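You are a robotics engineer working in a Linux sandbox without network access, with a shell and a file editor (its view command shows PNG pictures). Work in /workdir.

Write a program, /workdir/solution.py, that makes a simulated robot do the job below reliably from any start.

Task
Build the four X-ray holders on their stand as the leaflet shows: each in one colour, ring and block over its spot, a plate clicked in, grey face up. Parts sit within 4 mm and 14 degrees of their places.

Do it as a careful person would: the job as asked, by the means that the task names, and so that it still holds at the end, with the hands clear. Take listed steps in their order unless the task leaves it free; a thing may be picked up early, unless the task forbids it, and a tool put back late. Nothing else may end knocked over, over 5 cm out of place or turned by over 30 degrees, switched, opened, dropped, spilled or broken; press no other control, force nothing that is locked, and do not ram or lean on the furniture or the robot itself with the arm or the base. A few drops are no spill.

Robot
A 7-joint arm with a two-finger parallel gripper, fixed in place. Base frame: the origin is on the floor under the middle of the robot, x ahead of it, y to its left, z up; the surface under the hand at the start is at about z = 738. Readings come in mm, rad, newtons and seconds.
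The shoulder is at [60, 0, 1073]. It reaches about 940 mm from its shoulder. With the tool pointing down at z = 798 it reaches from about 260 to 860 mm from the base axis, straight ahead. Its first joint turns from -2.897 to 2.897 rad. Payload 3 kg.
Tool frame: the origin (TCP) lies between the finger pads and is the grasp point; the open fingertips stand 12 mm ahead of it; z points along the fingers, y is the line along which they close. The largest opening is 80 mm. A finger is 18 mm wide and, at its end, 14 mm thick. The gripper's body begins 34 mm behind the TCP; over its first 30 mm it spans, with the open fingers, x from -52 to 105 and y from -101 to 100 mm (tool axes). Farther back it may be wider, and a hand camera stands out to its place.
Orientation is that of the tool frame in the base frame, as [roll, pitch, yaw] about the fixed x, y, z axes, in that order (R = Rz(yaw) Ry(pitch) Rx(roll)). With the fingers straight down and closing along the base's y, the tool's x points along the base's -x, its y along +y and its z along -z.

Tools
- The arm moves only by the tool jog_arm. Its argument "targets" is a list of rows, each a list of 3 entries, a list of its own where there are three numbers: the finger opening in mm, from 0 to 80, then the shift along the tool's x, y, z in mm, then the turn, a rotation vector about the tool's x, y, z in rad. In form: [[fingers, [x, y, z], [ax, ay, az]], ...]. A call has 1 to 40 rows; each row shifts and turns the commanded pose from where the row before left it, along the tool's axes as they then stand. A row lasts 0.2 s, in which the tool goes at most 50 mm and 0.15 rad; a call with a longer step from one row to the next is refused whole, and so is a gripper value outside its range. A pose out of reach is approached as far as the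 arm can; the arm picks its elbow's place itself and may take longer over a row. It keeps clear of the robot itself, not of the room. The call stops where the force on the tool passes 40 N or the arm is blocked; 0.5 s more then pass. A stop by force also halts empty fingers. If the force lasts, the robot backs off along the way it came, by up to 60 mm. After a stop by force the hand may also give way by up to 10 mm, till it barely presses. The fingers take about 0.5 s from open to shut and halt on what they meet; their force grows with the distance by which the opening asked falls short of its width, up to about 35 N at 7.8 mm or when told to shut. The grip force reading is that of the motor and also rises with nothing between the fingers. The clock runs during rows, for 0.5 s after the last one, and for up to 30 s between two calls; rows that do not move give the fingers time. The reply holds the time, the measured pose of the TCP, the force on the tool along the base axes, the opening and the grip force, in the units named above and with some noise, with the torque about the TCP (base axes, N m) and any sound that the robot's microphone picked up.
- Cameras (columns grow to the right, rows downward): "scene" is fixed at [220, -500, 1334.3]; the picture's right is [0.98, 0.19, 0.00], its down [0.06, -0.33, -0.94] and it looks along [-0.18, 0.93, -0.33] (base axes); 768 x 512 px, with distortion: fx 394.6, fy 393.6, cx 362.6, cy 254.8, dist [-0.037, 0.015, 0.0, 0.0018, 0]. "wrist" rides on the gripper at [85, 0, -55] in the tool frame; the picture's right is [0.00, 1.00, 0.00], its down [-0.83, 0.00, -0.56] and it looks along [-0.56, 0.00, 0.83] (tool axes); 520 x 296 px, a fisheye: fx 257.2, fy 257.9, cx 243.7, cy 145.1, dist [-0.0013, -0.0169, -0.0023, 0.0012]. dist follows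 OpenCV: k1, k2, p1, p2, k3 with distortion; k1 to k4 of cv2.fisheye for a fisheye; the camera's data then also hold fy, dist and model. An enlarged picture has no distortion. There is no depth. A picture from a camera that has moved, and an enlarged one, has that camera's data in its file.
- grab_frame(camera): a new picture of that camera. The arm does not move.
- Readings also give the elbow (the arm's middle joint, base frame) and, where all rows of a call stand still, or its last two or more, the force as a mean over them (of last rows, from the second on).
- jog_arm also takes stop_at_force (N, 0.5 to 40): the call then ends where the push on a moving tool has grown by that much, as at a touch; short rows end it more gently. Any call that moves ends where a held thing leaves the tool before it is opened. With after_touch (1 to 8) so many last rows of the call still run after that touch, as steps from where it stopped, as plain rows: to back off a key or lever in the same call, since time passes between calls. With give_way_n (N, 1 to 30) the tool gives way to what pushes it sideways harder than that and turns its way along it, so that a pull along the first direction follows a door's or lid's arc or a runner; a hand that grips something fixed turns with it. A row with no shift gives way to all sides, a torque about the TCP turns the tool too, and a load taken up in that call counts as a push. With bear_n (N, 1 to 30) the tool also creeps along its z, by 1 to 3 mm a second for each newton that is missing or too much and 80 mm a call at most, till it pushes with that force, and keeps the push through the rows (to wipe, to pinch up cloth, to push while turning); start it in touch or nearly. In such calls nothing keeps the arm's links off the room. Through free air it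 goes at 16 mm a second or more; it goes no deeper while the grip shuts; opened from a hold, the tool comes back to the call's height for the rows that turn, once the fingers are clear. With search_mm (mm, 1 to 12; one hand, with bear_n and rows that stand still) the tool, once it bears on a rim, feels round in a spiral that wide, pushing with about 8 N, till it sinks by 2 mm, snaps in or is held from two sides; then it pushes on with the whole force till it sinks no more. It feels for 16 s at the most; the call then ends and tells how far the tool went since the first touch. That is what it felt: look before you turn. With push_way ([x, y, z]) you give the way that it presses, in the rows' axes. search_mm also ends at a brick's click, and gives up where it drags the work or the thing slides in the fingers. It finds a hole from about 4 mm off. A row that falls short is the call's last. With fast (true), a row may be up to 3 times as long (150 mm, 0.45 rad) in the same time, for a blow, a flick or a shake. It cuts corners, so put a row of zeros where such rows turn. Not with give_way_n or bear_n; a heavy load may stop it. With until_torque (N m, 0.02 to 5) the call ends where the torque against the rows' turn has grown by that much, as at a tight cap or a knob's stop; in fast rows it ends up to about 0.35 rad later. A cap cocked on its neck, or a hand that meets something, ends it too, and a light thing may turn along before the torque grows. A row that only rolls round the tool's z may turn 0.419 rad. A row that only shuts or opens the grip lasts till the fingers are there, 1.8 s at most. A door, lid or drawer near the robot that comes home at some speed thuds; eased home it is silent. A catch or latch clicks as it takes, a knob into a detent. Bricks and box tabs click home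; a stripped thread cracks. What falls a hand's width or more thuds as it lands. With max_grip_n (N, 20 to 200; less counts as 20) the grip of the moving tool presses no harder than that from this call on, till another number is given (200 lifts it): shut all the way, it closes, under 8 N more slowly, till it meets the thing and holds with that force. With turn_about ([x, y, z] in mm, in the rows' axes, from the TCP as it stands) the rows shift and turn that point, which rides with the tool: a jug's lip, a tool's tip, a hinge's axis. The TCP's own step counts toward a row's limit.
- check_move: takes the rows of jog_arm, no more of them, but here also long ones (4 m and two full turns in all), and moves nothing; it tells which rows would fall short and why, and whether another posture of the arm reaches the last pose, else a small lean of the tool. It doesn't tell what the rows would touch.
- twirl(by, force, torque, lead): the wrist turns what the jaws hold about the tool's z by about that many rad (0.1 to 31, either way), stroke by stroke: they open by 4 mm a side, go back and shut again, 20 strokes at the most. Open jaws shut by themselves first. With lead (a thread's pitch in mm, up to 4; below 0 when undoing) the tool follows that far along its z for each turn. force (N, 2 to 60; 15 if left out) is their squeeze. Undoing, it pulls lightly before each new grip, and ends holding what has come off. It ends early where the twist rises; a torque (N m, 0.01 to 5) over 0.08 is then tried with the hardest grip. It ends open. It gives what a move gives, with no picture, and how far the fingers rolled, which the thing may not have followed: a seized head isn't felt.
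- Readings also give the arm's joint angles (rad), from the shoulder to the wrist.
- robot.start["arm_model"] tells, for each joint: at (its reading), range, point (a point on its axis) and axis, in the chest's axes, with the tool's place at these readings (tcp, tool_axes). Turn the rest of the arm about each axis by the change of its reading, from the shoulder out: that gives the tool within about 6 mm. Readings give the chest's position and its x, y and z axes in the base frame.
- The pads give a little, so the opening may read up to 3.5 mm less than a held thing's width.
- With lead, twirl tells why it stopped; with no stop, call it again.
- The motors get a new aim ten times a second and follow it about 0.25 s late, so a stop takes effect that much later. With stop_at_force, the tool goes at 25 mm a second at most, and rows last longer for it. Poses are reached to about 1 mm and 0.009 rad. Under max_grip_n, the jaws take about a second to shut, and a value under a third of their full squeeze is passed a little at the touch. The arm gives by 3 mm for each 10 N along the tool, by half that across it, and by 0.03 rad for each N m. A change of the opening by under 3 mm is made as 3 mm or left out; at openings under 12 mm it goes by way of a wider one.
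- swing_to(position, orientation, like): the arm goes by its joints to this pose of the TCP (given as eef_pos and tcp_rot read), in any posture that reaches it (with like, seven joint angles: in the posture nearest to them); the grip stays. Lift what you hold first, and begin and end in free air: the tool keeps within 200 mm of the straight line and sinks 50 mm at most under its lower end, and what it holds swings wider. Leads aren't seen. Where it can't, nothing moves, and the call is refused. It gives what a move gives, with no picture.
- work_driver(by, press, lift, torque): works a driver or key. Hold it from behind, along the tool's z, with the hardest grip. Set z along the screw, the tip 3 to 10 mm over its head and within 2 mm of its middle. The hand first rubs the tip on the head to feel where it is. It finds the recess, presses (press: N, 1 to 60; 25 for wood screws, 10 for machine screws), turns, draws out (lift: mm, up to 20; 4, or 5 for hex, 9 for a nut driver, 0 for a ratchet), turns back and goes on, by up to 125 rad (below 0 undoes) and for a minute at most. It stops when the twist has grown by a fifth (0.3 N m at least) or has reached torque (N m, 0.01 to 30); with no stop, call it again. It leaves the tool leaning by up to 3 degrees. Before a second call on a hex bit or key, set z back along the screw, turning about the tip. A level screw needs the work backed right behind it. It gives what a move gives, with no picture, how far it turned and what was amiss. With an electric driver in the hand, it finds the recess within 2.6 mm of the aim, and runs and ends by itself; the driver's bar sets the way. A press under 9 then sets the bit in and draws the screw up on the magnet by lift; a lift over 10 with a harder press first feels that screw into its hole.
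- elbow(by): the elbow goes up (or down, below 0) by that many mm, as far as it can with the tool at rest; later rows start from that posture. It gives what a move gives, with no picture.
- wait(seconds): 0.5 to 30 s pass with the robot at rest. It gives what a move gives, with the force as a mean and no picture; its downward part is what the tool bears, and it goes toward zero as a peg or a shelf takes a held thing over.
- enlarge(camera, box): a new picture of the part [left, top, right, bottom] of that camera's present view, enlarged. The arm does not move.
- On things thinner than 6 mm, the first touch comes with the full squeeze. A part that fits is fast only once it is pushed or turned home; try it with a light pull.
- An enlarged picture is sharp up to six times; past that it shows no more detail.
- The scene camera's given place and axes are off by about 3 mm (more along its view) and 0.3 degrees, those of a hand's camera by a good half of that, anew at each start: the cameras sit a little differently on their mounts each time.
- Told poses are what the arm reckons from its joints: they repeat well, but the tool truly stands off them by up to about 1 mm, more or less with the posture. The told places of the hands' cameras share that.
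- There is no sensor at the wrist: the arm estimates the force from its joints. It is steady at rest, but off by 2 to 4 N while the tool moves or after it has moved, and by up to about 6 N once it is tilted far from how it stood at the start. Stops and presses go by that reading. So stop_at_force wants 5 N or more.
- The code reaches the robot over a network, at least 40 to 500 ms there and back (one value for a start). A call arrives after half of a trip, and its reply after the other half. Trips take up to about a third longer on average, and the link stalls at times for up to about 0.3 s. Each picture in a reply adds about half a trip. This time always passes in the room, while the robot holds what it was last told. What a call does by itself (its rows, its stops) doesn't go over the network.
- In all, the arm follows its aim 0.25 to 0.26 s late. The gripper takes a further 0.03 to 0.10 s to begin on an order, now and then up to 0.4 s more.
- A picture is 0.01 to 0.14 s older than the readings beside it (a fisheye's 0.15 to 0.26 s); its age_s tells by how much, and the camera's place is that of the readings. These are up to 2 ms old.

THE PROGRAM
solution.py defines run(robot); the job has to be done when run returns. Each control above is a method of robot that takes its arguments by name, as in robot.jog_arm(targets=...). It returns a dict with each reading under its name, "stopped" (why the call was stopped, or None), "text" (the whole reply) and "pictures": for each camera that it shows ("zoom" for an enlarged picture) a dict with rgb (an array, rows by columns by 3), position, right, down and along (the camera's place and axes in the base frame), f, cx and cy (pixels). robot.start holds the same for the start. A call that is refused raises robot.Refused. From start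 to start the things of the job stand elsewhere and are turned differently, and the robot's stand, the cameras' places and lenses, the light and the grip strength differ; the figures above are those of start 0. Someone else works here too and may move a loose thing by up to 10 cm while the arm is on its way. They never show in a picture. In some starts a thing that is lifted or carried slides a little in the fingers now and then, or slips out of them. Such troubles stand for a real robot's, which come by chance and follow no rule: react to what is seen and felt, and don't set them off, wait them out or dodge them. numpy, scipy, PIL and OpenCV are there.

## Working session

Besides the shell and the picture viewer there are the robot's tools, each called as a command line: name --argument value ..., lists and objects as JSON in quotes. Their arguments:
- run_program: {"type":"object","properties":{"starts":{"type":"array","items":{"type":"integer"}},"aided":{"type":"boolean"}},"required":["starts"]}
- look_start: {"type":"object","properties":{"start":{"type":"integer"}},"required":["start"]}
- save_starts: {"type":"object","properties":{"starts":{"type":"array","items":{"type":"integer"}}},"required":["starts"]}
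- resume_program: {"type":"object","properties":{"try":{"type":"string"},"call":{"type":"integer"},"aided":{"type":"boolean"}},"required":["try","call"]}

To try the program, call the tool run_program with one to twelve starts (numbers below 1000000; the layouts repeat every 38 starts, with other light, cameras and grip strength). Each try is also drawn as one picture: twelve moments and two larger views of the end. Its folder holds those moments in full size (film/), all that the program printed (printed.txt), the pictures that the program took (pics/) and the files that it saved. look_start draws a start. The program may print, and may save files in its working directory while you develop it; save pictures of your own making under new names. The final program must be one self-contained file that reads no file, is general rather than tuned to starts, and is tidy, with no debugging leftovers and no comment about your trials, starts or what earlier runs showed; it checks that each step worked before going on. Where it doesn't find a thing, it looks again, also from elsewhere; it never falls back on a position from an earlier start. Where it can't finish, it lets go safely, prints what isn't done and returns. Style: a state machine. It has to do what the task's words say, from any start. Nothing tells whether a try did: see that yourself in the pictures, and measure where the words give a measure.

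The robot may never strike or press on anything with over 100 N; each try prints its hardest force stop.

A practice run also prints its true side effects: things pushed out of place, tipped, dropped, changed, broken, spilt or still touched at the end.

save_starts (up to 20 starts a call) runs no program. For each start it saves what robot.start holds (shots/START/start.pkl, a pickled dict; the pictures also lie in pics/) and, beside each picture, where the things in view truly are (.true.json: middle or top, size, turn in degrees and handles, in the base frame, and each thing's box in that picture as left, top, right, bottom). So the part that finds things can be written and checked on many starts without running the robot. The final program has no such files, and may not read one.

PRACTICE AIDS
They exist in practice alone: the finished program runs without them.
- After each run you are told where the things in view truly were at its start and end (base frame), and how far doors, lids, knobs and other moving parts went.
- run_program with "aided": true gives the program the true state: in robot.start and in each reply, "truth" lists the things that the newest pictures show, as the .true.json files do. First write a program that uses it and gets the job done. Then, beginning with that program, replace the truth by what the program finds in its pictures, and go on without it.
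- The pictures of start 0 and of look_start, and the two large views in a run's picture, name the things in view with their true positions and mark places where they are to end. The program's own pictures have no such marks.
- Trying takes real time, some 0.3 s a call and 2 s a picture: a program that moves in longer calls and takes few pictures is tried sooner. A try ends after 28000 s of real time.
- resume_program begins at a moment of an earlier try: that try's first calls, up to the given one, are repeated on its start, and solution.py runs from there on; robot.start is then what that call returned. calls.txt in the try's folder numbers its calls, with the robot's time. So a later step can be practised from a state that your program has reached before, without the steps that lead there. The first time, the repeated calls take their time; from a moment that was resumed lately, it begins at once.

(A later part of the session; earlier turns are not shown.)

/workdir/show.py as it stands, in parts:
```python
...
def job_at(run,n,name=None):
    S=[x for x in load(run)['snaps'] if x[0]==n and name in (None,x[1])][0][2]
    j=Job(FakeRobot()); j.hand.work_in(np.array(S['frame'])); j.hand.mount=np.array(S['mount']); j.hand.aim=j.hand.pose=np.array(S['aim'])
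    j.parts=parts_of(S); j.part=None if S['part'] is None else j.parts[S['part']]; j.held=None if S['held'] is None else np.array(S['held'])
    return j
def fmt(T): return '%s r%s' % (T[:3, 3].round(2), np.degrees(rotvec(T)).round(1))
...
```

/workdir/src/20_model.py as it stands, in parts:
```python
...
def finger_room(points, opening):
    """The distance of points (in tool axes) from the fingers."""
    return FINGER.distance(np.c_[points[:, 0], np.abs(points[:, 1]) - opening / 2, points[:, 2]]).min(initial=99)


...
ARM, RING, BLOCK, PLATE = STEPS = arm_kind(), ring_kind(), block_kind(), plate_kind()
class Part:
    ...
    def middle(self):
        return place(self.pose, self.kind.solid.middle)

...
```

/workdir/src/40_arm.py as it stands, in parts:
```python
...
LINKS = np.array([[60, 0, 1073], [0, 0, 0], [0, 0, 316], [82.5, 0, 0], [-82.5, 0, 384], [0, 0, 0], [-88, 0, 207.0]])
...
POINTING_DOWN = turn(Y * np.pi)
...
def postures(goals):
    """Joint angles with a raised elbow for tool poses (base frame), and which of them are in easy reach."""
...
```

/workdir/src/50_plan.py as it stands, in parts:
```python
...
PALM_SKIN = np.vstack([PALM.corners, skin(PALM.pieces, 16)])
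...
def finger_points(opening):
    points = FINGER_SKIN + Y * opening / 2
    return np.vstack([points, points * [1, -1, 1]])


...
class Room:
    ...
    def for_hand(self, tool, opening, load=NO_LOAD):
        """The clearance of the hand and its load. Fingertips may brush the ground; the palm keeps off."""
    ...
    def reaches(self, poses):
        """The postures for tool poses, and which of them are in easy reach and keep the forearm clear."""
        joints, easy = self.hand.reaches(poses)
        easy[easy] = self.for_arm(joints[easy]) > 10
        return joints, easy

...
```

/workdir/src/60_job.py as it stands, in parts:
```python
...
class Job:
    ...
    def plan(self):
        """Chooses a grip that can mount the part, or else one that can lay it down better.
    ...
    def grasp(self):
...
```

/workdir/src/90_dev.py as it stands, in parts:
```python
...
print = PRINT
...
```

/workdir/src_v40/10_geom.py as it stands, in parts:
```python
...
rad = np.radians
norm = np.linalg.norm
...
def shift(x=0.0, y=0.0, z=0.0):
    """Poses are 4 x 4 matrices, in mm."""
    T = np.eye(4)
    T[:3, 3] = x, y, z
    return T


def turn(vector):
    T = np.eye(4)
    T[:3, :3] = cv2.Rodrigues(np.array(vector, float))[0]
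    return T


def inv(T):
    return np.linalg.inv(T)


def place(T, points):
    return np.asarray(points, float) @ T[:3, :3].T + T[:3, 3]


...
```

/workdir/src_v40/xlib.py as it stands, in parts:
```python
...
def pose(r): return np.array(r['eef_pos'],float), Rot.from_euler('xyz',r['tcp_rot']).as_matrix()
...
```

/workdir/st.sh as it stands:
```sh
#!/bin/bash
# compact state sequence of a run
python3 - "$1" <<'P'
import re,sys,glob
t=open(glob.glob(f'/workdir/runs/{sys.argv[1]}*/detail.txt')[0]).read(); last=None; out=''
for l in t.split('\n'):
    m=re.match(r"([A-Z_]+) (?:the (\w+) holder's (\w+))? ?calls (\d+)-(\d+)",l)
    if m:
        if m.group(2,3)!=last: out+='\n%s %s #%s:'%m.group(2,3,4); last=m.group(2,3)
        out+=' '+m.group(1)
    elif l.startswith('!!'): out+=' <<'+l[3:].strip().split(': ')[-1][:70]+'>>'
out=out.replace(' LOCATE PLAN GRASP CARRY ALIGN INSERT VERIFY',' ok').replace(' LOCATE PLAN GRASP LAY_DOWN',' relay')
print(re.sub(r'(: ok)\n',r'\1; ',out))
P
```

run_program --starts '[114,115,116,117,118,119,120,121]' --aided true

```text
start 114: the program ran to its end; ended at 1089 s after 669 calls; force stops 0; side effects: none; picture: runs/042_start114/film.png
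truly, at the start (base frame, mm): teal collared arm middle [525.0, 470.0, 820.0], turned -45.0 degrees; teal aiming ring middle [789.0, 370.0, 767.0], turned -45.0 degrees; teal holder block middle [669.0, 149.0, 759.0], turned -69.0 degrees; orange collared arm middle [473.0, 417.0, 820.0], turned -45.0 degrees; orange aiming ring middle [461.0, 748.0, 767.0], turned -38.0 degrees; orange holder block middle [689.0, 277.0, 764.0], turned 27.0 degrees; purple collared arm middle [479.0, 516.0, 820.0], turned -45.0 degrees; purple aiming ring middle [884.0, 251.0, 763.0], turned -177.0 degrees; purple holder block middle [347.0, 537.0, 764.0], turned -41.0 degrees; green collared arm middle [426.0, 463.0, 820.0], turned -45.0 degrees; green aiming ring middle [438.0, 629.0, 767.0], turned 81.0 degrees; green holder block middle [300.0, 608.0, 764.0], turned -87.0 degrees; sleeved plate middle [589.0, 407.0, 768.0], turned -45.0 degrees; sleeved plate middle [533.0, 350.0, 768.0], turned -45.0 degrees; sleeved plate middle [643.0, 354.0, 768.0], turned -45.0 degrees; sleeved plate middle [586.0, 297.0, 768.0], turned -45.0 degrees
truly, at the end (base frame, mm): teal collared arm middle [571.0, 611.0, 834.0], turned -45.0 degrees; teal aiming ring middle [550.0, 590.0, 832.0], turned -45.0 degrees; teal holder block middle [552.0, 591.0, 892.0], turned -45.0 degrees; orange collared arm middle [627.0, 557.0, 834.0], turned -45.0 degrees; orange aiming ring middle [605.0, 535.0, 832.0], turned -45.0 degrees; orange holder block middle [607.0, 537.0, 892.0], turned -45.0 degrees; purple collared arm middle [682.0, 502.0, 834.0], turned -45.0 degrees; purple aiming ring middle [943.0, 255.0, 757.0], turned 169.0 degrees; purple holder block middle [347.0, 537.0, 764.0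], turned -41.0 degrees; green collared arm middle [737.0, 447.0, 834.0], turned -45.0 degrees; green aiming ring middle [716.0, 425.0, 832.0], turned -45.0 degrees; green holder block middle [717.0, 427.0, 892.0], turned -45.0 degrees; sleeved plate middle [589.0, 407.0, 768.0], turned -45.0 degrees; sleeved plate middle [546.0, 584.0, 908.0], turned -44.0 degrees; sleeved plate middle [710.0, 421.0, 908.0], turned -45.0 degrees; sleeved plate middle [600.0, 530.0, 908.0], turned -44.0 degrees
GRASP, the purple holder's ring: it has moved
SHOVE, the purple holder's ring: there is no room to grip it or to push it free
SHOVE, the purple holder's ring: there is no room to grip it or to push it free
SHOVE, the purple holder's ring: there is no room to grip it or to push it free
SHOVE, the purple holder's ring: there is no room to grip it or to push it free
SHOVE, the purple holder's ring: there is no room to grip it or to push it free
SHOVE, the purple holder's ring: there is no room to grip it or to push it free
SHOVE, the purple holder's ring: there is no room to grip it or to push it free
Not done: the purple holder's ring; the purple holder's block; the purple holder's plate

start 115: the program ran to its end; ended at 1231 s after 768 calls; force stops 1, the hardest at 40 N; side effects: none; picture: runs/042_start115/film.png
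truly, at the start (base frame, mm): teal collared arm middle [571.0, 393.0, 807.0], turned -57.0 degrees; teal aiming ring middle [806.0, 237.0, 754.0], turned -57.0 degrees; teal holder block middle [760.0, 127.0, 751.0], turned 9.0 degrees; orange collared arm middle [508.0, 353.0, 807.0], turned -57.0 degrees; orange aiming ring middle [512.0, 643.0, 754.0], turned -46.0 degrees; orange holder block middle [533.0, 178.0, 750.0], turned 178.0 degrees; purple collared arm middle [536.0, 448.0, 807.0], turned -57.0 degrees; purple aiming ring middle [902.0, 96.0, 744.0], turned 180.0 degrees; purple holder block middle [488.0, 506.0, 751.0], turned -99.0 degrees; green collared arm middle [473.0, 407.0, 807.0], turned -57.0 degrees; green aiming ring middle [582.0, 588.0, 754.0], turned -57.0 degrees; green holder block middle [430.0, 589.0, 751.0], turned -179.0 degrees; sleeved plate middle [619.0, 317.0, 755.0], turned -57.0 degrees; sleeved plate middle [552.0, 274.0, 755.0], turned -57.0 degrees; sleeved plate middle [660.0, 254.0, 755.0], turned -57.0 degrees; sleeved plate middle [592.0, 211.0, 755.0], turned -57.0 degrees
truly, at the end (base frame, mm): teal collared arm middle [646.0, 521.0, 821.0], turned -57.0 degrees; teal aiming ring middle [620.0, 505.0, 819.0], turned -57.0 degrees; teal holder block middle [622.0, 506.0, 879.0], turned -57.0 degrees; orange collared arm middle [688.0, 455.0, 821.0], turned -57.0 degrees; orange aiming ring middle [663.0, 439.0, 819.0], turned -57.0 degrees; orange holder block middle [665.0, 440.0, 879.0], turned -57.0 degrees; purple collared arm middle [731.0, 389.0, 821.0], turned -57.0 degrees; purple aiming ring middle [705.0, 373.0, 819.0], turned -57.0 degrees; purple holder block middle [707.0, 374.0, 879.0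], turned -57.0 degrees; green collared arm middle [772.0, 324.0, 821.0], turned -57.0 degrees; green aiming ring middle [747.0, 307.0, 819.0], turned -57.0 degrees; green holder block middle [749.0, 309.0, 879.0], turned -57.0 degrees; sleeved plate middle [699.0, 369.0, 895.0], turned -57.0 degrees; sleeved plate middle [614.0, 501.0, 895.0], turned -57.0 degrees; sleeved plate middle [741.0, 304.0, 895.0], turned -57.0 degrees; sleeved plate middle [657.0, 435.0, 895.0], turned -57.0 degrees
All four holders are built.

start 116: the program ran to its end; ended at 1249 s after 836 calls; force stops 0; side effects: none; picture: runs/042_start116/film.png
truly, at the start (base frame, mm): teal collared arm middle [370.0, 449.0, 805.0], turned -37.0 degrees; teal aiming ring middle [645.0, 386.0, 751.0], turned -37.0 degrees; teal holder block middle [695.0, 207.0, 748.0], turned 177.0 degrees; orange collared arm middle [325.0, 389.0, 805.0], turned -37.0 degrees; orange aiming ring middle [250.0, 704.0, 751.0], turned 147.0 degrees; orange holder block middle [556.0, 326.0, 748.0], turned 168.0 degrees; purple collared arm middle [318.0, 488.0, 805.0], turned -37.0 degrees; purple aiming ring middle [736.0, 306.0, 751.0], turned -125.0 degrees; purple holder block middle [238.0, 531.0, 766.0], turned -37.0 degrees; green collared arm middle [273.0, 427.0, 805.0], turned -37.0 degrees; green aiming ring middle [312.0, 635.0, 751.0], turned -37.0 degrees; green holder block middle [211.0, 427.0, 748.0], turned 11.0 degrees; sleeved plate middle [442.0, 395.0, 753.0], turned -37.0 degrees; sleeved plate middle [395.0, 331.0, 753.0], turned -37.0 degrees; sleeved plate middle [502.0, 350.0, 753.0], turned -37.0 degrees; sleeved plate middle [455.0, 286.0, 753.0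], turned -37.0 degrees
truly, at the end (base frame, mm): teal aiming ring middle [377.0, 571.0, 817.0], turned -37.0 degrees; teal holder block middle [379.0, 573.0, 877.0], turned -37.0 degrees; orange collared arm middle [458.0, 548.0, 819.0], turned -37.0 degrees; orange aiming ring middle [440.0, 524.0, 817.0], turned -37.0 degrees; orange holder block middle [441.0, 525.0, 877.0], turned -37.0 degrees; purple collared arm middle [520.0, 502.0, 819.0], turned -37.0 degrees; purple aiming ring middle [502.0, 477.0, 817.0], turned -37.0 degrees; purple holder block middle [503.0, 479.0, 877.0], turned -37.0 degrees; green collared arm middle [582.0, 455.0, 819.0], turned -37.0 degrees; green aiming ring middle [564.0, 430.0, 817.0], turned -37.0 degrees; green holder block middle [566.0, 432.0, 877.0], turned -37.0 degrees; sleeved plate middle [498.0, 471.0, 893.0], turned -37.0 degrees; sleeved plate middle [373.0, 565.0, 893.0], turned -37.0 degrees; sleeved plate middle [560.0, 424.0, 893.0], turned -37.0 degrees; sleeved plate middle [436.0, 518.0, 893.0], turned -37.0 degrees; holder stand middle [472.0, 503.0, 767.0], turned -37.0 degrees
GRASP, the teal holder's block: the fingers met something
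GRASP, the teal holder's block: the fingers met something
GRASP, the teal holder's block: the fingers met something
All four holders are built.

start 117: the program ran to its end; ended at 1325 s after 811 calls; force stops 0; side effects: none; picture: runs/042_start117/film.png
truly, at the start (base frame, mm): teal collared arm middle [390.0, 490.0, 807.0], turned -32.0 degrees; teal aiming ring middle [669.0, 450.0, 753.0], turned -32.0 degrees; teal holder block middle [722.0, 291.0, 750.0], turned -7.0 degrees; orange collared arm middle [350.0, 427.0, 807.0], turned -32.0 degrees; orange aiming ring middle [239.0, 720.0, 753.0], turned -32.0 degrees; orange holder block middle [559.0, 277.0, 750.0], turned -31.0 degrees; purple collared arm middle [335.0, 525.0, 807.0], turned -32.0 degrees; purple aiming ring middle [838.0, 392.0, 743.0], turned -177.0 degrees; purple holder block middle [252.0, 562.0, 768.0], turned -32.0 degrees; green collared arm middle [295.0, 461.0, 807.0], turned -32.0 degrees; green aiming ring middle [317.0, 671.0, 753.0], turned -32.0 degrees; green holder block middle [139.0, 593.0, 750.0], turned -166.0 degrees; sleeved plate middle [466.0, 442.0, 755.0], turned -32.0 degrees; sleeved plate middle [423.0, 375.0, 755.0], turned -32.0 degrees; sleeved plate middle [529.0, 402.0, 755.0], turned -32.0 degrees; sleeved plate middle [487.0, 335.0, 755.0], turned -32.0 degrees
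truly, at the end (base frame, mm): teal collared arm middle [404.0, 638.0, 821.0], turned -32.0 degrees; teal aiming ring middle [388.0, 612.0, 819.0], turned -32.0 degrees; teal holder block middle [389.0, 614.0, 879.0], turned -32.0 degrees; orange collared arm middle [470.0, 596.0, 821.0], turned -32.0 degrees; orange aiming ring middle [454.0, 571.0, 819.0], turned -32.0 degrees; orange holder block middle [456.0, 572.0, 879.0], turned -32.0 degrees; purple collared arm middle [535.0, 555.0, 821.0], turned -32.0 degrees; purple aiming ring middle [519.0, 530.0, 819.0], turned -32.0 degrees; purple holder block middle [520.0, 532.0, 879.0], turned -32.0 degrees; green collared arm middle [602.0, 513.0, 821.0], turned -122.0 degrees; green aiming ring middle [586.0, 487.0, 819.0], turned -32.0 degrees; green holder block middle [588.0, 489.0, 879.0], turned -32.0 degrees; sleeved plate middle [515.0, 524.0, 894.0], turned -32.0 degrees; sleeved plate middle [384.0, 606.0, 894.0], turned -32.0 degrees; sleeved plate middle [583.0, 481.0, 894.0], turned -32.0 degrees; sleeved plate middle [451.0, 564.0, 894.0], turned -32.0 degrees
GRASP, the orange holder's arm: the arm stopped on its way
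CARRY, the green holder's arm: the arm stopped on its way
GRASP, the teal holder's ring: it has moved
All four holders are built.

start 118: the program ran to its end; ended at 1447 s after 842 calls; force stops 0; side effects: none; picture: runs/042_start118/film.png
truly, at the start (base frame, mm): teal collared arm middle [425.0, 543.0, 809.0], turned -39.0 degrees; teal aiming ring middle [697.0, 468.0, 755.0], turned -39.0 degrees; teal holder block middle [740.0, 238.0, 742.0], turned 86.0 degrees; orange collared arm middle [378.0, 485.0, 809.0], turned -39.0 degrees; orange aiming ring middle [304.0, 789.0, 755.0], turned -39.0 degrees; orange holder block middle [545.0, 287.0, 752.0], turned -161.0 degrees; purple collared arm middle [375.0, 584.0, 809.0], turned -39.0 degrees; purple aiming ring middle [779.0, 312.0, 745.0], turned 133.0 degrees; purple holder block middle [205.0, 576.0, 752.0], turned -68.0 degrees; green collared arm middle [327.0, 526.0, 809.0], turned -39.0 degrees; green aiming ring middle [375.0, 729.0, 755.0], turned -54.0 degrees; green holder block middle [270.0, 670.0, 752.0], turned -98.0 degrees; sleeved plate middle [495.0, 486.0, 757.0], turned -39.0 degrees; sleeved plate middle [444.0, 424.0, 757.0], turned -39.0 degrees; sleeved plate middle [553.0, 438.0, 757.0], turned -39.0 degrees; sleeved plate middle [502.0, 376.0, 757.0], turned -39.0 degrees
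truly, at the end (base frame, mm): teal collared arm middle [457.0, 688.0, 823.0], turned -39.0 degrees; teal aiming ring middle [438.0, 664.0, 821.0], turned -39.0 degrees; teal holder block middle [438.0, 667.0, 881.0], turned -39.0 degrees; orange collared arm middle [518.0, 638.0, 823.0], turned -39.0 degrees; orange aiming ring middle [499.0, 614.0, 821.0], turned -39.0 degrees; orange holder block middle [501.0, 616.0, 881.0], turned -39.0 degrees; purple collared arm middle [578.0, 589.0, 823.0], turned -39.0 degrees; purple aiming ring middle [558.0, 566.0, 821.0], turned -39.0 degrees; purple holder block middle [560.0, 568.0, 881.0], turned -39.0 degrees; green collared arm middle [638.0, 540.0, 823.0], turned -39.0 degrees; green aiming ring middle [619.0, 517.0, 821.0], turned -39.0 degrees; green holder block middle [620.0, 519.0, 881.0], turned -39.0 degrees; sleeved plate middle [554.0, 560.0, 896.0], turned -39.0 degrees; sleeved plate middle [432.0, 659.0, 896.0], turned -39.0 degrees; sleeved plate middle [614.0, 511.0, 896.0], turned -39.0 degrees; sleeved plate middle [495.0, 609.0, 896.0], turned -39.0 degrees
GRASP, the green holder's arm: the arm stopped on its way
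LAY_DOWN, the teal holder's block: the arm stopped on its way
CARRY, the green holder's plate: the arm stopped on its way
LAY_DOWN, the green holder's plate: it does not lie in the fingers as it should
All four holders are built.

start 119: the program ran to its end; ended at 1480 s after 808 calls; force stops 0; side effects: none; picture: runs/042_start119/film.png
truly, at the start (base frame, mm): teal collared arm middle [426.0, 466.0, 810.0], turned -39.0 degrees; teal aiming ring middle [642.0, 327.0, 757.0], turned -131.0 degrees; teal holder block middle [825.0, 256.0, 744.0], turned 81.0 degrees; orange collared arm middle [379.0, 407.0, 810.0], turned -39.0 degrees; orange aiming ring middle [303.0, 712.0, 757.0], turned -39.0 degrees; orange holder block middle [554.0, 244.0, 754.0], turned 22.0 degrees; purple collared arm middle [375.0, 506.0, 810.0], turned -39.0 degrees; purple aiming ring middle [770.0, 335.0, 757.0], turned -39.0 degrees; purple holder block middle [274.0, 574.0, 754.0], turned 106.0 degrees; green collared arm middle [328.0, 448.0, 810.0], turned -39.0 degrees; green aiming ring middle [374.0, 654.0, 757.0], turned -39.0 degrees; green holder block middle [188.0, 521.0, 754.0], turned 40.0 degrees; sleeved plate middle [496.0, 409.0, 758.0], turned -39.0 degrees; sleeved plate middle [446.0, 347.0, 758.0], turned -39.0 degrees; sleeved plate middle [554.0, 362.0, 758.0], turned -39.0 degrees; sleeved plate middle [504.0, 300.0, 758.0], turned -39.0 degrees
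truly, at the end (base frame, mm): teal aiming ring middle [438.0, 587.0, 823.0], turned -39.0 degrees; teal holder block middle [439.0, 589.0, 883.0], turned -39.0 degrees; orange collared arm middle [517.0, 562.0, 824.0], turned -39.0 degrees; orange aiming ring middle [498.0, 538.0, 823.0], turned -39.0 degrees; orange holder block middle [499.0, 540.0, 883.0], turned -39.0 degrees; purple collared arm middle [578.0, 513.0, 824.0], turned -39.0 degrees; purple aiming ring middle [559.0, 489.0, 823.0], turned -39.0 degrees; purple holder block middle [560.0, 491.0, 883.0], turned -39.0 degrees; green collared arm middle [639.0, 464.0, 824.0], turned -39.0 degrees; green aiming ring middle [620.0, 440.0, 823.0], turned -39.0 degrees; green holder block middle [622.0, 442.0, 883.0], turned -39.0 degrees; sleeved plate middle [555.0, 484.0, 898.0], turned -39.0 degrees; sleeved plate middle [433.0, 582.0, 898.0], turned -39.0 degrees; sleeved plate middle [616.0, 434.0, 898.0], turned -39.0 degrees; sleeved plate middle [493.0, 533.0, 898.0], turned -39.0 degrees; holder stand middle [531.0, 516.0, 773.0], turned -39.0 degrees
GRASP, the teal holder's ring: it has moved
CARRY, the green holder's block: the arm stopped on its way
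CARRY, the teal holder's block: the arm stopped on its way
All four holders are built.

start 120: the program ran to its end; ended at 1212 s after 792 calls; force stops 0; side effects: none; picture: runs/042_start120/film.png
truly, at the start (base frame, mm): teal collared arm middle [476.0, 511.0, 817.0], turned -41.0 degrees; teal aiming ring middle [746.0, 429.0, 764.0], turned -41.0 degrees; teal holder block middle [741.0, 193.0, 757.0], turned 23.0 degrees; orange collared arm middle [427.0, 455.0, 817.0], turned -41.0 degrees; orange aiming ring middle [366.0, 761.0, 764.0], turned 165.0 degrees; orange holder block middle [653.0, 338.0, 761.0], turned -148.0 degrees; purple collared arm middle [427.0, 554.0, 817.0], turned -41.0 degrees; purple aiming ring middle [811.0, 291.0, 763.0], turned -136.0 degrees; purple holder block middle [279.0, 533.0, 761.0], turned -108.0 degrees; green collared arm middle [378.0, 497.0, 817.0], turned -41.0 degrees; green aiming ring middle [432.0, 701.0, 764.0], turned -41.0 degrees; green holder block middle [254.0, 628.0, 761.0], turned -64.0 degrees; sleeved plate middle [544.0, 452.0, 765.0], turned -41.0 degrees; sleeved plate middle [492.0, 392.0, 765.0], turned -41.0 degrees; sleeved plate middle [601.0, 403.0, 765.0], turned -41.0 degrees; sleeved plate middle [549.0, 343.0, 765.0], turned -41.0 degrees
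truly, at the end (base frame, mm): teal collared arm middle [512.0, 656.0, 831.0], turned -41.0 degrees; teal aiming ring middle [492.0, 633.0, 830.0], turned -41.0 degrees; teal holder block middle [494.0, 635.0, 890.0], turned -41.0 degrees; orange collared arm middle [572.0, 604.0, 831.0], turned -41.0 degrees; orange aiming ring middle [551.0, 581.0, 830.0], turned -41.0 degrees; orange holder block middle [553.0, 583.0, 890.0], turned -41.0 degrees; purple collared arm middle [630.0, 553.0, 831.0], turned -41.0 degrees; purple aiming ring middle [610.0, 530.0, 830.0], turned -41.0 degrees; purple holder block middle [612.0, 532.0, 890.0], turned -41.0 degrees; green collared arm middle [690.0, 502.0, 831.0], turned -41.0 degrees; green aiming ring middle [670.0, 479.0, 830.0], turned -41.0 degrees; green holder block middle [672.0, 480.0, 890.0], turned -41.0 degrees; sleeved plate middle [606.0, 525.0, 905.0], turned -41.0 degrees; sleeved plate middle [487.0, 628.0, 905.0], turned -41.0 degrees; sleeved plate middle [666.0, 473.0, 905.0], turned -41.0 degrees; sleeved plate middle [547.0, 576.0, 905.0], turned -41.0 degrees
All four holders are built.

start 121: the program ran to its end; ended at 1051 s after 741 calls; force stops 0; side effects: none; picture: runs/042_start121/film.png
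truly, at the start (base frame, mm): teal collared arm middle [395.0, 461.0, 805.0], turned -38.0 degrees; teal aiming ring middle [642.0, 348.0, 752.0], turned 175.0 degrees; teal holder block middle [633.0, 211.0, 749.0], turned -144.0 degrees; orange collared arm middle [349.0, 402.0, 805.0], turned -38.0 degrees; orange aiming ring middle [283.0, 533.0, 752.0], turned -123.0 degrees; orange holder block middle [541.0, 244.0, 749.0], turned 172.0 degrees; purple collared arm middle [344.0, 502.0, 805.0], turned -38.0 degrees; purple aiming ring middle [763.0, 355.0, 752.0], turned -38.0 degrees; purple holder block middle [218.0, 639.0, 749.0], turned -112.0 degrees; green collared arm middle [298.0, 443.0, 805.0], turned -38.0 degrees; green aiming ring middle [343.0, 649.0, 752.0], turned -38.0 degrees; green holder block middle [151.0, 526.0, 749.0], turned -147.0 degrees; sleeved plate middle [466.0, 405.0, 753.0], turned -38.0 degrees; sleeved plate middle [416.0, 343.0, 753.0], turned -38.0 degrees; sleeved plate middle [525.0, 359.0, 753.0], turned -38.0 degrees; sleeved plate middle [475.0, 296.0, 753.0], turned -38.0 degrees
truly, at the end (base frame, mm): teal collared arm middle [425.0, 607.0, 819.0], turned -38.0 degrees; teal aiming ring middle [406.0, 583.0, 817.0], turned -38.0 degrees; teal holder block middle [407.0, 585.0, 877.0], turned -38.0 degrees; orange collared arm middle [486.0, 558.0, 819.0], turned -38.0 degrees; orange aiming ring middle [467.0, 534.0, 817.0], turned -38.0 degrees; orange holder block middle [469.0, 536.0, 877.0], turned -38.0 degrees; purple collared arm middle [548.0, 509.0, 819.0], turned -38.0 degrees; purple aiming ring middle [529.0, 485.0, 817.0], turned -38.0 degrees; purple holder block middle [530.0, 487.0,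 877.0], turned -38.0 degrees; green collared arm middle [609.0, 461.0, 819.0], turned -38.0 degrees; green aiming ring middle [590.0, 437.0, 817.0], turned -38.0 degrees; green holder block middle [591.0, 439.0, 877.0], turned -38.0 degrees; sleeved plate middle [525.0, 480.0, 893.0], turned -38.0 degrees; sleeved plate middle [401.0, 578.0, 893.0], turned -38.0 degrees; sleeved plate middle [585.0, 432.0, 893.0], turned -39.0 degrees; sleeved plate middle [463.0, 529.0, 893.0], turned -38.0 degrees
All four holders are built.
```

```bash
cd /workdir; ./st.sh 042_start114 | cut -c1-400; grep -n -A14 "LOCATE the purple holder's ring" runs/042_start114/detail.txt | cut -c1-220 | head -70
```

```text
None None #0: FIND_STAND CALIBRATE SURVEY
green arm #86: ok; orange arm #119: ok; purple arm #152: ok; teal arm #185: ok; green ring #218: ok; purple ring #251: LOCATE PLAN GRASP <<it has moved>> RECOVER LOCATE PLAN SHOVE <<there is no room to grip it or to push it free>> RECOVER
teal ring #276: relay ok
purple ring #331: LOCATE PLAN SHOVE <<there is no room to grip it or to push it free>> RECOVER
orange ring #339: relay ok
purple ring #395: LOCATE PLAN SHOVE <<there is no room to grip it or to push it free>> RECOVER LOCATE PLAN SHOVE <<there is no room to grip it or to push it free>> RECOVER LOCATE PLAN SHOVE <<there is no room to grip it or to push it free>> RECOVER LOCATE PLAN SHOVE <<there is no room to grip it or to push it free>> RECOVER LOCATE PLAN SHOVE <<there is no room to grip it or to push it free>> RECOV
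teal block #435: ok; green block #468: ok; orange block #501: ok; teal plate #534: ok; orange plate #569: ok; green plate #605: ok INSPECT PARK <<the purple holder's ring; the purple holder's block; the purple holder>>
149:LOCATE the purple holder's ring calls 251-257 t401 cpu 0.3
150-    fit purple ring pics [65, 64] x1 share 0.93 n405 [379.25 -57.43  -8.95] r[ -14.2    5.9 -131.7]
151-    TRUTH [358.7 -35.9   4.9] tilt 12 mine [359.1 -36.9   5.2]
152-PLAN the purple holder's ring calls 257-257 t401 cpu 1.1
153-    pick cost 31.9 opening 26 tilt 29 pad [ 3.5  0.  18.4] dir [-0.59  0.   -0.81] tumble True skew [0. 0. 0.]
154-GRASP the purple holder's ring calls 257-260 t408 cpu 0.2
155-    fit purple ring pics [66] x2 share 0.01 n200 [379.25 -57.43  -8.22] r[ -14.2    5.9 -131.7]
156-!! GRASP, the purple holder's ring: it has moved
157-RECOVER the purple holder's ring calls 260-262 t411 cpu 0.0
158:LOCATE the purple holder's ring calls 262-274 t429 cpu 2.0
159-    fit purple ring pics [68, 67] x2 share 0.97 n330 [415.29 -17.31 -11.09] r[   0.1   -0.1 -145.6]
160-    fit purple ring pics [68] x10 share 0.97 n137 [415.38 -18.15 -10.39] r[   0.2   -0.2 -145.9]
161-    fit purple ring pics [70, 69] x1 share 0.95 n389 [415.28 -17.32 -11.14] r[   0.1   -0.1 -145.8]
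162-    TRUTH [397.8   8.5  -1.1] tilt 0 mine [398.2   7.9  -1. ]
163-PLAN the purple holder's ring calls 274-274 t429 cpu 4.3
164-SHOVE the purple holder's ring calls 274-274 t429 cpu 7.1
165-!! SHOVE, the purple holder's ring: there is no room to grip it or to push it free
166-RECOVER the purple holder's ring calls 274-276 t443 cpu 0.0
167-LOCATE the teal holder's ring calls 276-282 t452 cpu 0.3
168-    fit teal ring pics [72, 71] x1 share 0.98 n428 [207.97  11.82  -0.73] r[-0.2 -0.1  0. ]
169-    TRUTH [207.5 -18.2   8.9] tilt 0 mine [208.  -18.6   9. ]
170-PLAN the teal holder's ring calls 282-282 t452 cpu 0.6
171-    pick cost 20.0 opening 20 tilt 0 pad [ 13.9 -60.1   9. ] dir [ 0.  0. -1.] tumble True skew [0. 0. 0.]
172-GRASP the teal holder's ring calls 282-289 t464 cpu 0.2
--
199:LOCATE the purple holder's ring calls 331-337 t537 cpu 0.5
200-    fit purple ring pics [83, 82] x1 share 0.94 n398 [415.18 -17.47 -10.98] r[   0.2   -0.1 -145.8]
201-    TRUTH [397.8   8.5  -1.1] tilt 0 mine [398.    7.7  -1. ]
202-PLAN the purple holder's ring calls 337-337 t537 cpu 4.0
203-SHOVE the purple holder's ring calls 337-337 t537 cpu 7.2
204-!! SHOVE, the purple holder's ring: there is no room to grip it or to push it free
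205-RECOVER the purple holder's ring calls 337-339 t551 cpu 0.0
206-LOCATE the orange holder's ring calls 339-346 t560 cpu 0.4
207-    fit orange ring pics [85, 84] x1 share 0.98 n426 [-294.96   49.16   -0.66] r[-0.4 -0.   6.4]
208-    TRUTH [-291.6   19.6    9.1] tilt 0 mine [-291.6   19.     9.2]
209-PLAN the orange holder's ring calls 346-346 t560 cpu 0.6
210-    pick cost 42.1 opening 20 tilt 12 pad [ 23.3 -51.3  10.3] dir [ 0.1   0.18 -0.98] tumble True skew [0. 0. 0.]
211-GRASP the orange holder's ring calls 346-353 t573 cpu 0.2
212-    fit orange ring pics [86] x1 share 1.00 n203 [-295.04   48.85   -0.37] r[-0.6  0.   6.5]
213-LAY_DOWN the orange holder's ring calls 353-362 t586 cpu 0.4
--
238:LOCATE the purple holder's ring calls 395-401 t643 cpu 0.4
239-    fit purple ring pics [96, 95] x1 share 0.94 n398 [415.49 -17.38 -10.98] r[   0.3   -0.1 -145.7]
240-    TRUTH [397.8   8.5  -1.1] tilt 0 mine [398.3   7.8  -1. ]
241-PLAN the purple holder's ring calls 401-401 t643 cpu 3.9
242-SHOVE the purple holder's ring calls 401-401 t643 cpu 7.4
243-!! SHOVE, the purple holder's ring: there is no room to grip it or to push it free
244-RECOVER the purple holder's ring calls 401-403 t657 cpu 0.0
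245:LOCATE the purple holder's ring calls 403-409 t665 cpu 0.3
246-    fit purple ring pics [98, 97] x1 share 0.94 n411 [415.56 -17.4  -10.84] r[  -0.1   -0.2 -145.8]
247-    TRUTH [397.8   8.5  -1.1] tilt 0 mine [398.4   7.8  -1. ]
248-PLAN the purple holder's ring calls 409-409 t665 cpu 3.8
249-SHOVE the purple holder's ring calls 409-409 t665 cpu 7.0
250-!! SHOVE, the purple holder's ring: there is no room to grip it or to push it free
251-RECOVER the purple holder's ring calls 409-411 t679 cpu 0.0
252:LOCATE the purple holder's ring calls 411-417 t686 cpu 0.3
253-    fit purple ring pics [100, 99] x1 share 0.96 n388 [415.31 -17.24 -11.37] r[   0.2   -0.1 -145.7]
254-    TRUTH [397.8   8.5  -1.1] tilt 0 mine [398.1   7.9  -1. ]
255-PLAN the purple holder's ring calls 417-417 t686 cpu 4.0
256-SHOVE the purple holder's ring calls 417-417 t686 cpu 7.4
257-!! SHOVE, the purple holder's ring: there is no room to grip it or to push it free
258-RECOVER the purple holder's ring calls 417-419 t700 cpu 0.0
259:LOCATE the purple holder's ring calls 419-425 t708 cpu 0.3
260-    fit purple ring pics [102, 101] x1 share 0.94 n398 [415.59 -17.51 -11.09] r[   0.    -0.2 -145.7]
261-    TRUTH [397.8   8.5  -1.1] tilt 0 mine [398.4   7.7  -1. ]
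262-PLAN the purple holder's ring calls 425-425 t708 cpu 3.8
263-SHOVE the purple holder's ring calls 425-425 t708 cpu 6.8
264-!! SHOVE, the purple holder's ring: there is no room to grip it or to push it free
265-RECOVER the purple holder's ring calls 425-427 t722 cpu 0.0
266:LOCATE the purple holder's ring calls 427-433 t730 cpu 0.3
```

```bash
cd /workdir && grep -n -B22 -A12 "passed\|over 40\|40 N" runs/042_start115/detail.txt | cut -c1-240 | head -70; echo ------; grep -n -B9 -A2 "fingers met" runs/042_start116/detail.txt | cut -c1-260; ./st.sh 042_start116 | cut -c1-300
```

```text
240-    #408 jog_arm t668.4 at [ 38.7   0.5 112.8] F[-2.6  1.3  0.7] w21.2  
241-    #409 jog_arm t669.6 at [ 38.7   0.3 143.3] F[-3.   0.9  1.3] w21.2  
242-INSERT the purple holder's ring calls 406-409 t670 cpu 0.0
243-VERIFY the purple holder's ring calls 409-416 t680 cpu 0.5
244-    fit purple ring pics [95, 96] x2 share 0.97 n417 [39.01  0.01 66.6 ] r[ 2.8  0.2 -0.1]
245-    fit purple arm pics [95, 96] x2 share 0.79 n192 [38.9  -0.46 13.56] r[ 0.2 -0.1 -0. ]
246-    TRUTH [ 39.4 -30.8  73.4] tilt 3 mine [ 39.  -30.9  74.1]
247-LOCATE the orange holder's block calls 416-422 t688 cpu 0.3
248-    fit orange block pics [98, 97] x1 share 0.96 n513 [ 142.95 -281.2     0.33] r[  77.7   41.2 -104. ]
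249-    TRUTH [ 110.8 -280.8    4.4] tilt 74 mine [ 110.2 -280.8    5.9]
250-PLAN the orange holder's block calls 422-422 t688 cpu 3.6
251-    pick cost 141.9 opening 26 tilt 14 pad [-10.2   0.   10. ] dir [ 0.87  0.   -0.5 ] tumble True skew [0. 0. 0.]
252-GRASP the orange holder's block calls 422-429 t704 cpu 0.2
253-    fit orange block pics [99] x1 share 1.00 n269 [ 143.05 -281.4     0.3 ] r[  78.2   41.1 -103.6]
254-LAY_DOWN the orange holder's block calls 429-438 t718 cpu 0.5
255-    fit orange block pics [100] x1 share 0.96 n255 [ 142.91 -281.43   35.42] r[  78.7   41.2 -103.5]
256-LOCATE the orange holder's block calls 438-445 t727 cpu 1.8
257-    fit orange block pics [102, 101] x2 share 0.95 n535 [ 207.16 -196.34    2.  ] r[ 28.5  -3.6 -14.4]
258-    fit orange block pics [102] x6 share 0.97 n270 [ 207.29 -196.54    2.45] r[ 28.7  -3.5 -14.4]
259-    TRUTH [ 199.2 -228.1    5.4] tilt 29 mine [ 198.8 -228.3    6.1]
260-PLAN the orange holder's block calls 445-445 t727 cpu 0.6
261-    pick cost 20.9 opening 36 tilt 23 pad [ 0.   1.4 24.5] dir [ 0.   -0.1  -0.99] tumble False skew [0. 0. 0.]
262:    #451 jog_arm t739.9 at [ 203.7 -207.9   27.6] F[-3.1  0.5  4.5] w21.8 stopped in row 1: the force on the tool passed its limit at 40 N (the readings are from after the stop); the commanded pose is now the measured one 
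263-GRASP the orange holder's block calls 445-452 t742 cpu 0.2
264-    fit orange block pics [103] x1 share 1.00 n242 [ 207.34 -196.35    2.47] r[ 28.9  -3.7 -14.4]
265-CARRY the orange holder's block calls 452-455 t749 cpu 1.5
266-ALIGN the orange holder's block calls 455-462 t756 cpu 0.3
267-    fit orange block pics [104] x1 share 0.99 n242 [-39.95  -1.48 161.38] r[-0.2 -0.2 -0.2]
268-    fit orange arm pics [104] x2 share 0.48 n62 [-38.91  -0.29  13.92] r[ 0.5 -0.1 -0. ]
269-    fit orange block pics [105] x1 share 0.99 n240 [-39.27  -1.09 146.83] r[ 0.5 -0.  -0.1]
270-    fit orange arm pics [105] x2 share 0.49 n48 [-38.9    0.05  14.01] r[ 0.5 -0.1 -0. ]
271-    held vs grasp [-0.2  -0.45  0.22] r[-0.9 -0.1  0. ] seat [-39.12  -0.82 116.81] r[ 0.5 -0.1 -0. ] now [-39.25  -1.06 140.61] r[ 0.6 -0.  -0.1]
272-    TRUTH [-39.2 -29.2 158.4] tilt 0 mine [-39.3 -28.5 159.2]
273-    #463 jog_arm t758.9 at [-39.1   0.7 143.5] F[-1.6  1.5  4.4] w22.0  
274-    #464 jog_arm t760.5 at [-39.2   0.5 142.6] F[-1.3  2.1  2.2] w31.9  
------
284-    fit teal block pics [104, 103] x5 share 0.78 n460 [ 355.22 -164.37    0.03] r[ -90.8  -27.  -120.4]
285-    fit teal block pics [104] x4 share 0.81 n208 [ 355.28 -163.95   -0.78] r[ -90.7  -26.7 -120.3]
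286-    fit teal block pics [103] x5 share 0.72 n252 [ 355.4  -164.33   -0.13] r[ -91.1  -27.3 -120.4]
287-    TRUTH [ 355.  -132.6    5.3] tilt 74 mine [ 355.3 -131.6    5.6]
288-PLAN the teal holder's block calls 452-452 t658 cpu 1.6
289-    pick cost 124.2 opening 38 tilt 33 pad [ 8.   1.8 16.5] dir [-0.87 -0.5   0.  ] tumble True skew [0. 0. 0.]
290-    #457 jog_arm t672.7 at [ 369.  -162.1   19. ] F[-0.5  0.6  1.5] w38.2 stopped in row 4: the force on the tool changed by as much as was asked; the commanded pose now lies on the row's line, as far along as the tool got 
291-GRASP the teal holder's block calls 452-457 t673 cpu 0.2
292-    fit teal block pics [105] x1 share 1.00 n142 [ 355.17 -164.39    0.28] r[ -91.1  -27.5 -120.2]
293:!! GRASP, the teal holder's block: the fingers met something
294-RECOVER the teal holder's block calls 457-459 t675 cpu 0.0
295-LOCATE the teal holder's block calls 459-466 t684 cpu 5.4
296-    fit teal block pics [107, 106] x7 share 0.82 n453 [ 355.26 -164.5     0.26] r[ -90.8  -27.3 -120.4]
297-    fit teal block pics [107] x10 share 0.85 n220 [ 355.13 -164.35   -0.36] r[ -90.9  -27.4 -120.3]
298-    fit teal block pics [106] x4 share 0.81 n209 [ 355.45 -163.69   -1.05] r[ -90.3  -26.4 -120.3]
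299-    TRUTH [ 355.  -132.6    5.3] tilt 74 mine [ 355.3 -131.7    5.6]
300-PLAN the teal holder's block calls 466-466 t684 cpu 0.5
301-    pick cost 124.2 opening 38 tilt 33 pad [ 8.   1.8 16.5] dir [-0.87 -0.5   0.  ] tumble True skew [0. 0. 0.]
302-    #471 jog_arm t697.8 at [ 368.9 -161.4   18.3] F[-1.5  0.6 -1.5] w38.2 stopped in row 5: the force on the tool changed by as much as was asked; the commanded pose now lies on the row's line, as far along as the tool got 
303-GRASP the teal holder's block calls 466-471 t698 cpu 0.2
304-    fit teal block pics [108] x1 share 1.00 n142 [ 355.4  -164.45    0.21] r[ -91.1  -27.5 -120.1]
305:!! GRASP, the teal holder's block: the fingers met something
306-RECOVER the teal holder's block calls 471-473 t700 cpu 0.0
307-LOCATE the teal holder's block calls 473-480 t711 cpu 5.0
308-    fit teal block pics [110, 109] x7 share 0.75 n445 [ 355.45 -164.54   -0.39] r[ -91.2  -27.6 -120.5]
309-    fit teal block pics [110] x5 share 0.73 n255 [ 355.03 -164.65   -0.09] r[ -91.3  -27.3 -120.5]
310-    fit teal block pics [109] x6 share 0.79 n189 [ 355.67 -164.6    -0.63] r[ -91.   -27.3 -120.8]
311-    TRUTH [ 355.  -132.6    5.3] tilt 74 mine [ 355.6 -131.7    5.6]
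312-PLAN the teal holder's block calls 480-480 t711 cpu 0.5
313-    pick cost 124.2 opening 38 tilt 33 pad [ 8.   1.8 16.5] dir [-0.87 -0.5   0.  ] tumble True skew [0. 0. 0.]
314-    #485 jog_arm t727.9 at [ 369.1 -161.3   17.8] F[-1.7 -1.   0.2] w37.9 stopped in row 5: the force on the tool changed by as much as was asked; the commanded pose now lies on the row's line, as far along as the tool got 
315-GRASP the teal holder's block calls 480-485 t728 cpu 0.2
316-    fit teal block pics [111] x1 share 1.00 n142 [ 355.51 -164.42    0.27] r[ -91.1  -27.5 -120.2]
317:!! GRASP, the teal holder's block: the fingers met something
318-RECOVER the teal holder's block calls 485-487 t730 cpu 0.0
319-LOCATE the teal holder's block calls 487-494 t740 cpu 5.0

None None #0: FIND_STAND CALIBRATE SURVEY
orange arm #87: ok; green arm #120: ok; teal arm #153: ok; purple arm #186: ok; purple ring #219: ok; green ring #259: relay ok
teal ring #314: ok; orange ring #347: ok; green block #380: ok; purple block #413: ok; teal block #446: LOCATE PLAN GRASP <<the fingers met something>> RECOVER LOCATE PLAN GRASP <<the fingers met something>> RECOVER LOCATE PLAN GRASP <<the fingers met something>> RECOVER LOCATE PLAN SHOVE relay LOCA
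orange block #562: relay ok
teal block #616: ok; orange plate #649: ok; teal plate #685: ok; green plate #721: ok; purple plate #758: ok PRESS VERIFY
green plate #811: INSPECT PARK <<All four holders are built.>>
```

```bash
cd /workdir && cat > tmp/f7.py <<'E'
from show import *
np.set_printoptions(precision=1,suppress=True,linewidth=200)
j=job_at('042_start116',452,'PLAN'); j.plan(); p=j.pick; T=p.pose@p.grasp.tool; print(fmt(T),T[:3,:3].round(2),p.way_in,p.way_out)
room=j.room(j.part)
for b in (0,3,6,10): print(b,(T@shift(z=-b))[:3,3],room.for_hand(T@shift(z=-b),p.opening),finger_room(place(inv(T@shift(z=-b))@p.pose,BLOCK.fine),p.opening))
print(j.hand.reaches(T))
for q in j.parts:
    if not q.done: print(q,q.middle())
E
./py tmp/f7.py; ./py show.py 042_start116 103,104,105 3
```

```text
[ 367.9 -159.9   15.2] r[-135.    66.3   25.7] [[ 0.6 -0.8 -0.1]
 [-0.7 -0.5  0.6]
 [-0.5 -0.3 -0.8]] [  3.6 -24.6  37.5] [ 0.  0. 35.]
0 [ 367.9 -159.9   15.2] 2.320903706804711 0.721792143521041
3 [ 368.1 -161.6   17.7] 4.822714441398783 2.079292143521041
6 [ 368.3 -163.2   20.2] 7.324525175992856 2.4999999999999716
10 [ 368.7 -165.4   23.6] 10.66027282211829 2.4999999999999716
(array([[-0.4,  0.9,  0.7,  2. ,  0.2,  0.1, -1.8]]), array([ True]))
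the teal holder's block [ 355.3 -131.6    5.6]
the teal holder's plate [  39.5 -212.4   10.4]
the orange holder's block [ 172.7 -119.9    6.1]
the orange holder's plate [ 114.7 -213.3   10.8]
the purple holder's plate [  39.9 -132.5   11.4]
the green holder's plate [ 114.8 -132.5   10.9]
```

View /workdir/tmp/a.png

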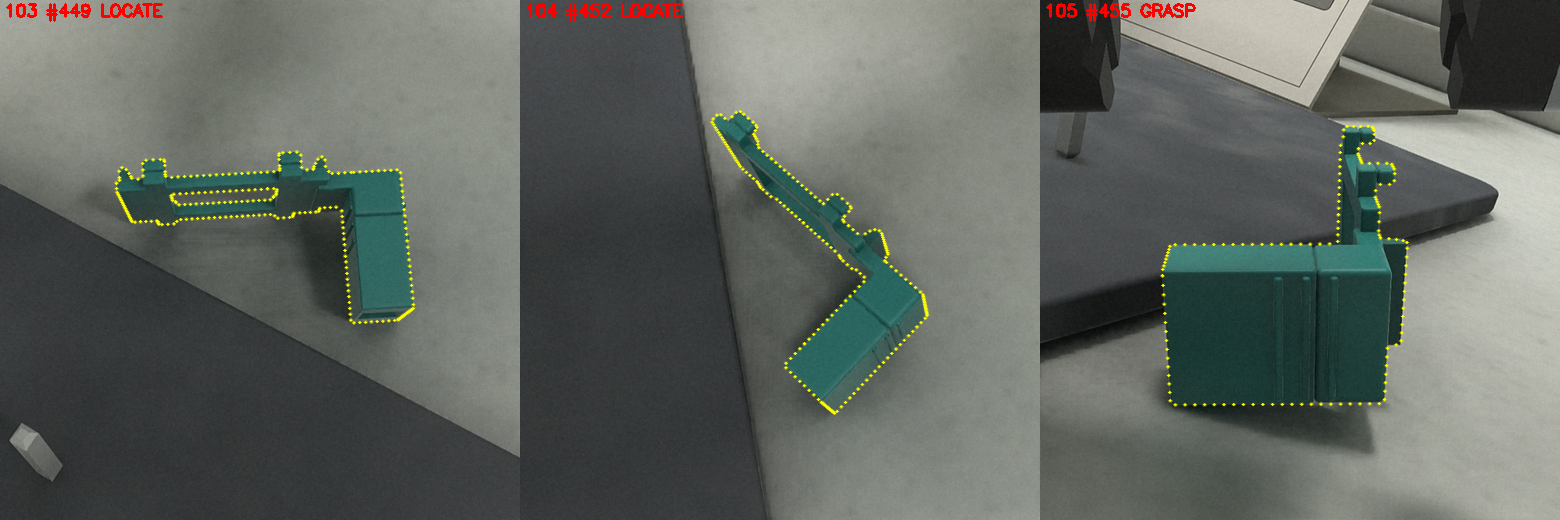

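```bash
cd /workdir && export OMP_NUM_THREADS=1 OPENBLAS_NUM_THREADS=1 && cat > tmp/f8.py <<'E'
from show import *
np.set_printoptions(precision=2,suppress=True,linewidth=200)
out=[]
for opening,y in ((0,0),(80,51)):
  for lean,yaw,roll in itertools.product((40,46,52),(0,15,25,35,45),(0,6,12,-6)):
    if not opening and (yaw or roll): continue
    for s in (1,-1):
        tips=turn(Z*rad(s*yaw))@turn(X*rad(-s*roll))@turn(-Y*rad(lean))@POINTING_DOWN@shift(-9,s*y,-12)
        r=np.arange(860,940,2.); T=np.array([turn(Z*0.4)@shift(60+x,0,752)@tips for x in r])
        q,ok=postures(T)
        if not ok.any(): continue
        k=np.nonzero(ok)[0][-1]; d=norm(place(turn(Z*.4),[60+r[k],0,752])-LINKS[0])
        low=place(tips,finger_points(opening))[:,2]; n=len(low)//2
        out.append((round(d),opening,lean,s*yaw,roll,ok[:k].all(),low[:n].min().round(1),low[n:].min().round(1),place(tips,PALM_SKIN)[:,2].min().round(1),q[k]))
for o in sorted(out,key=lambda o:-o[0]): 
    if o[8]>3 and o[3]>=0: print(*o)
E
./py tmp/f8.py | head -70
```

```text
(no output)
```

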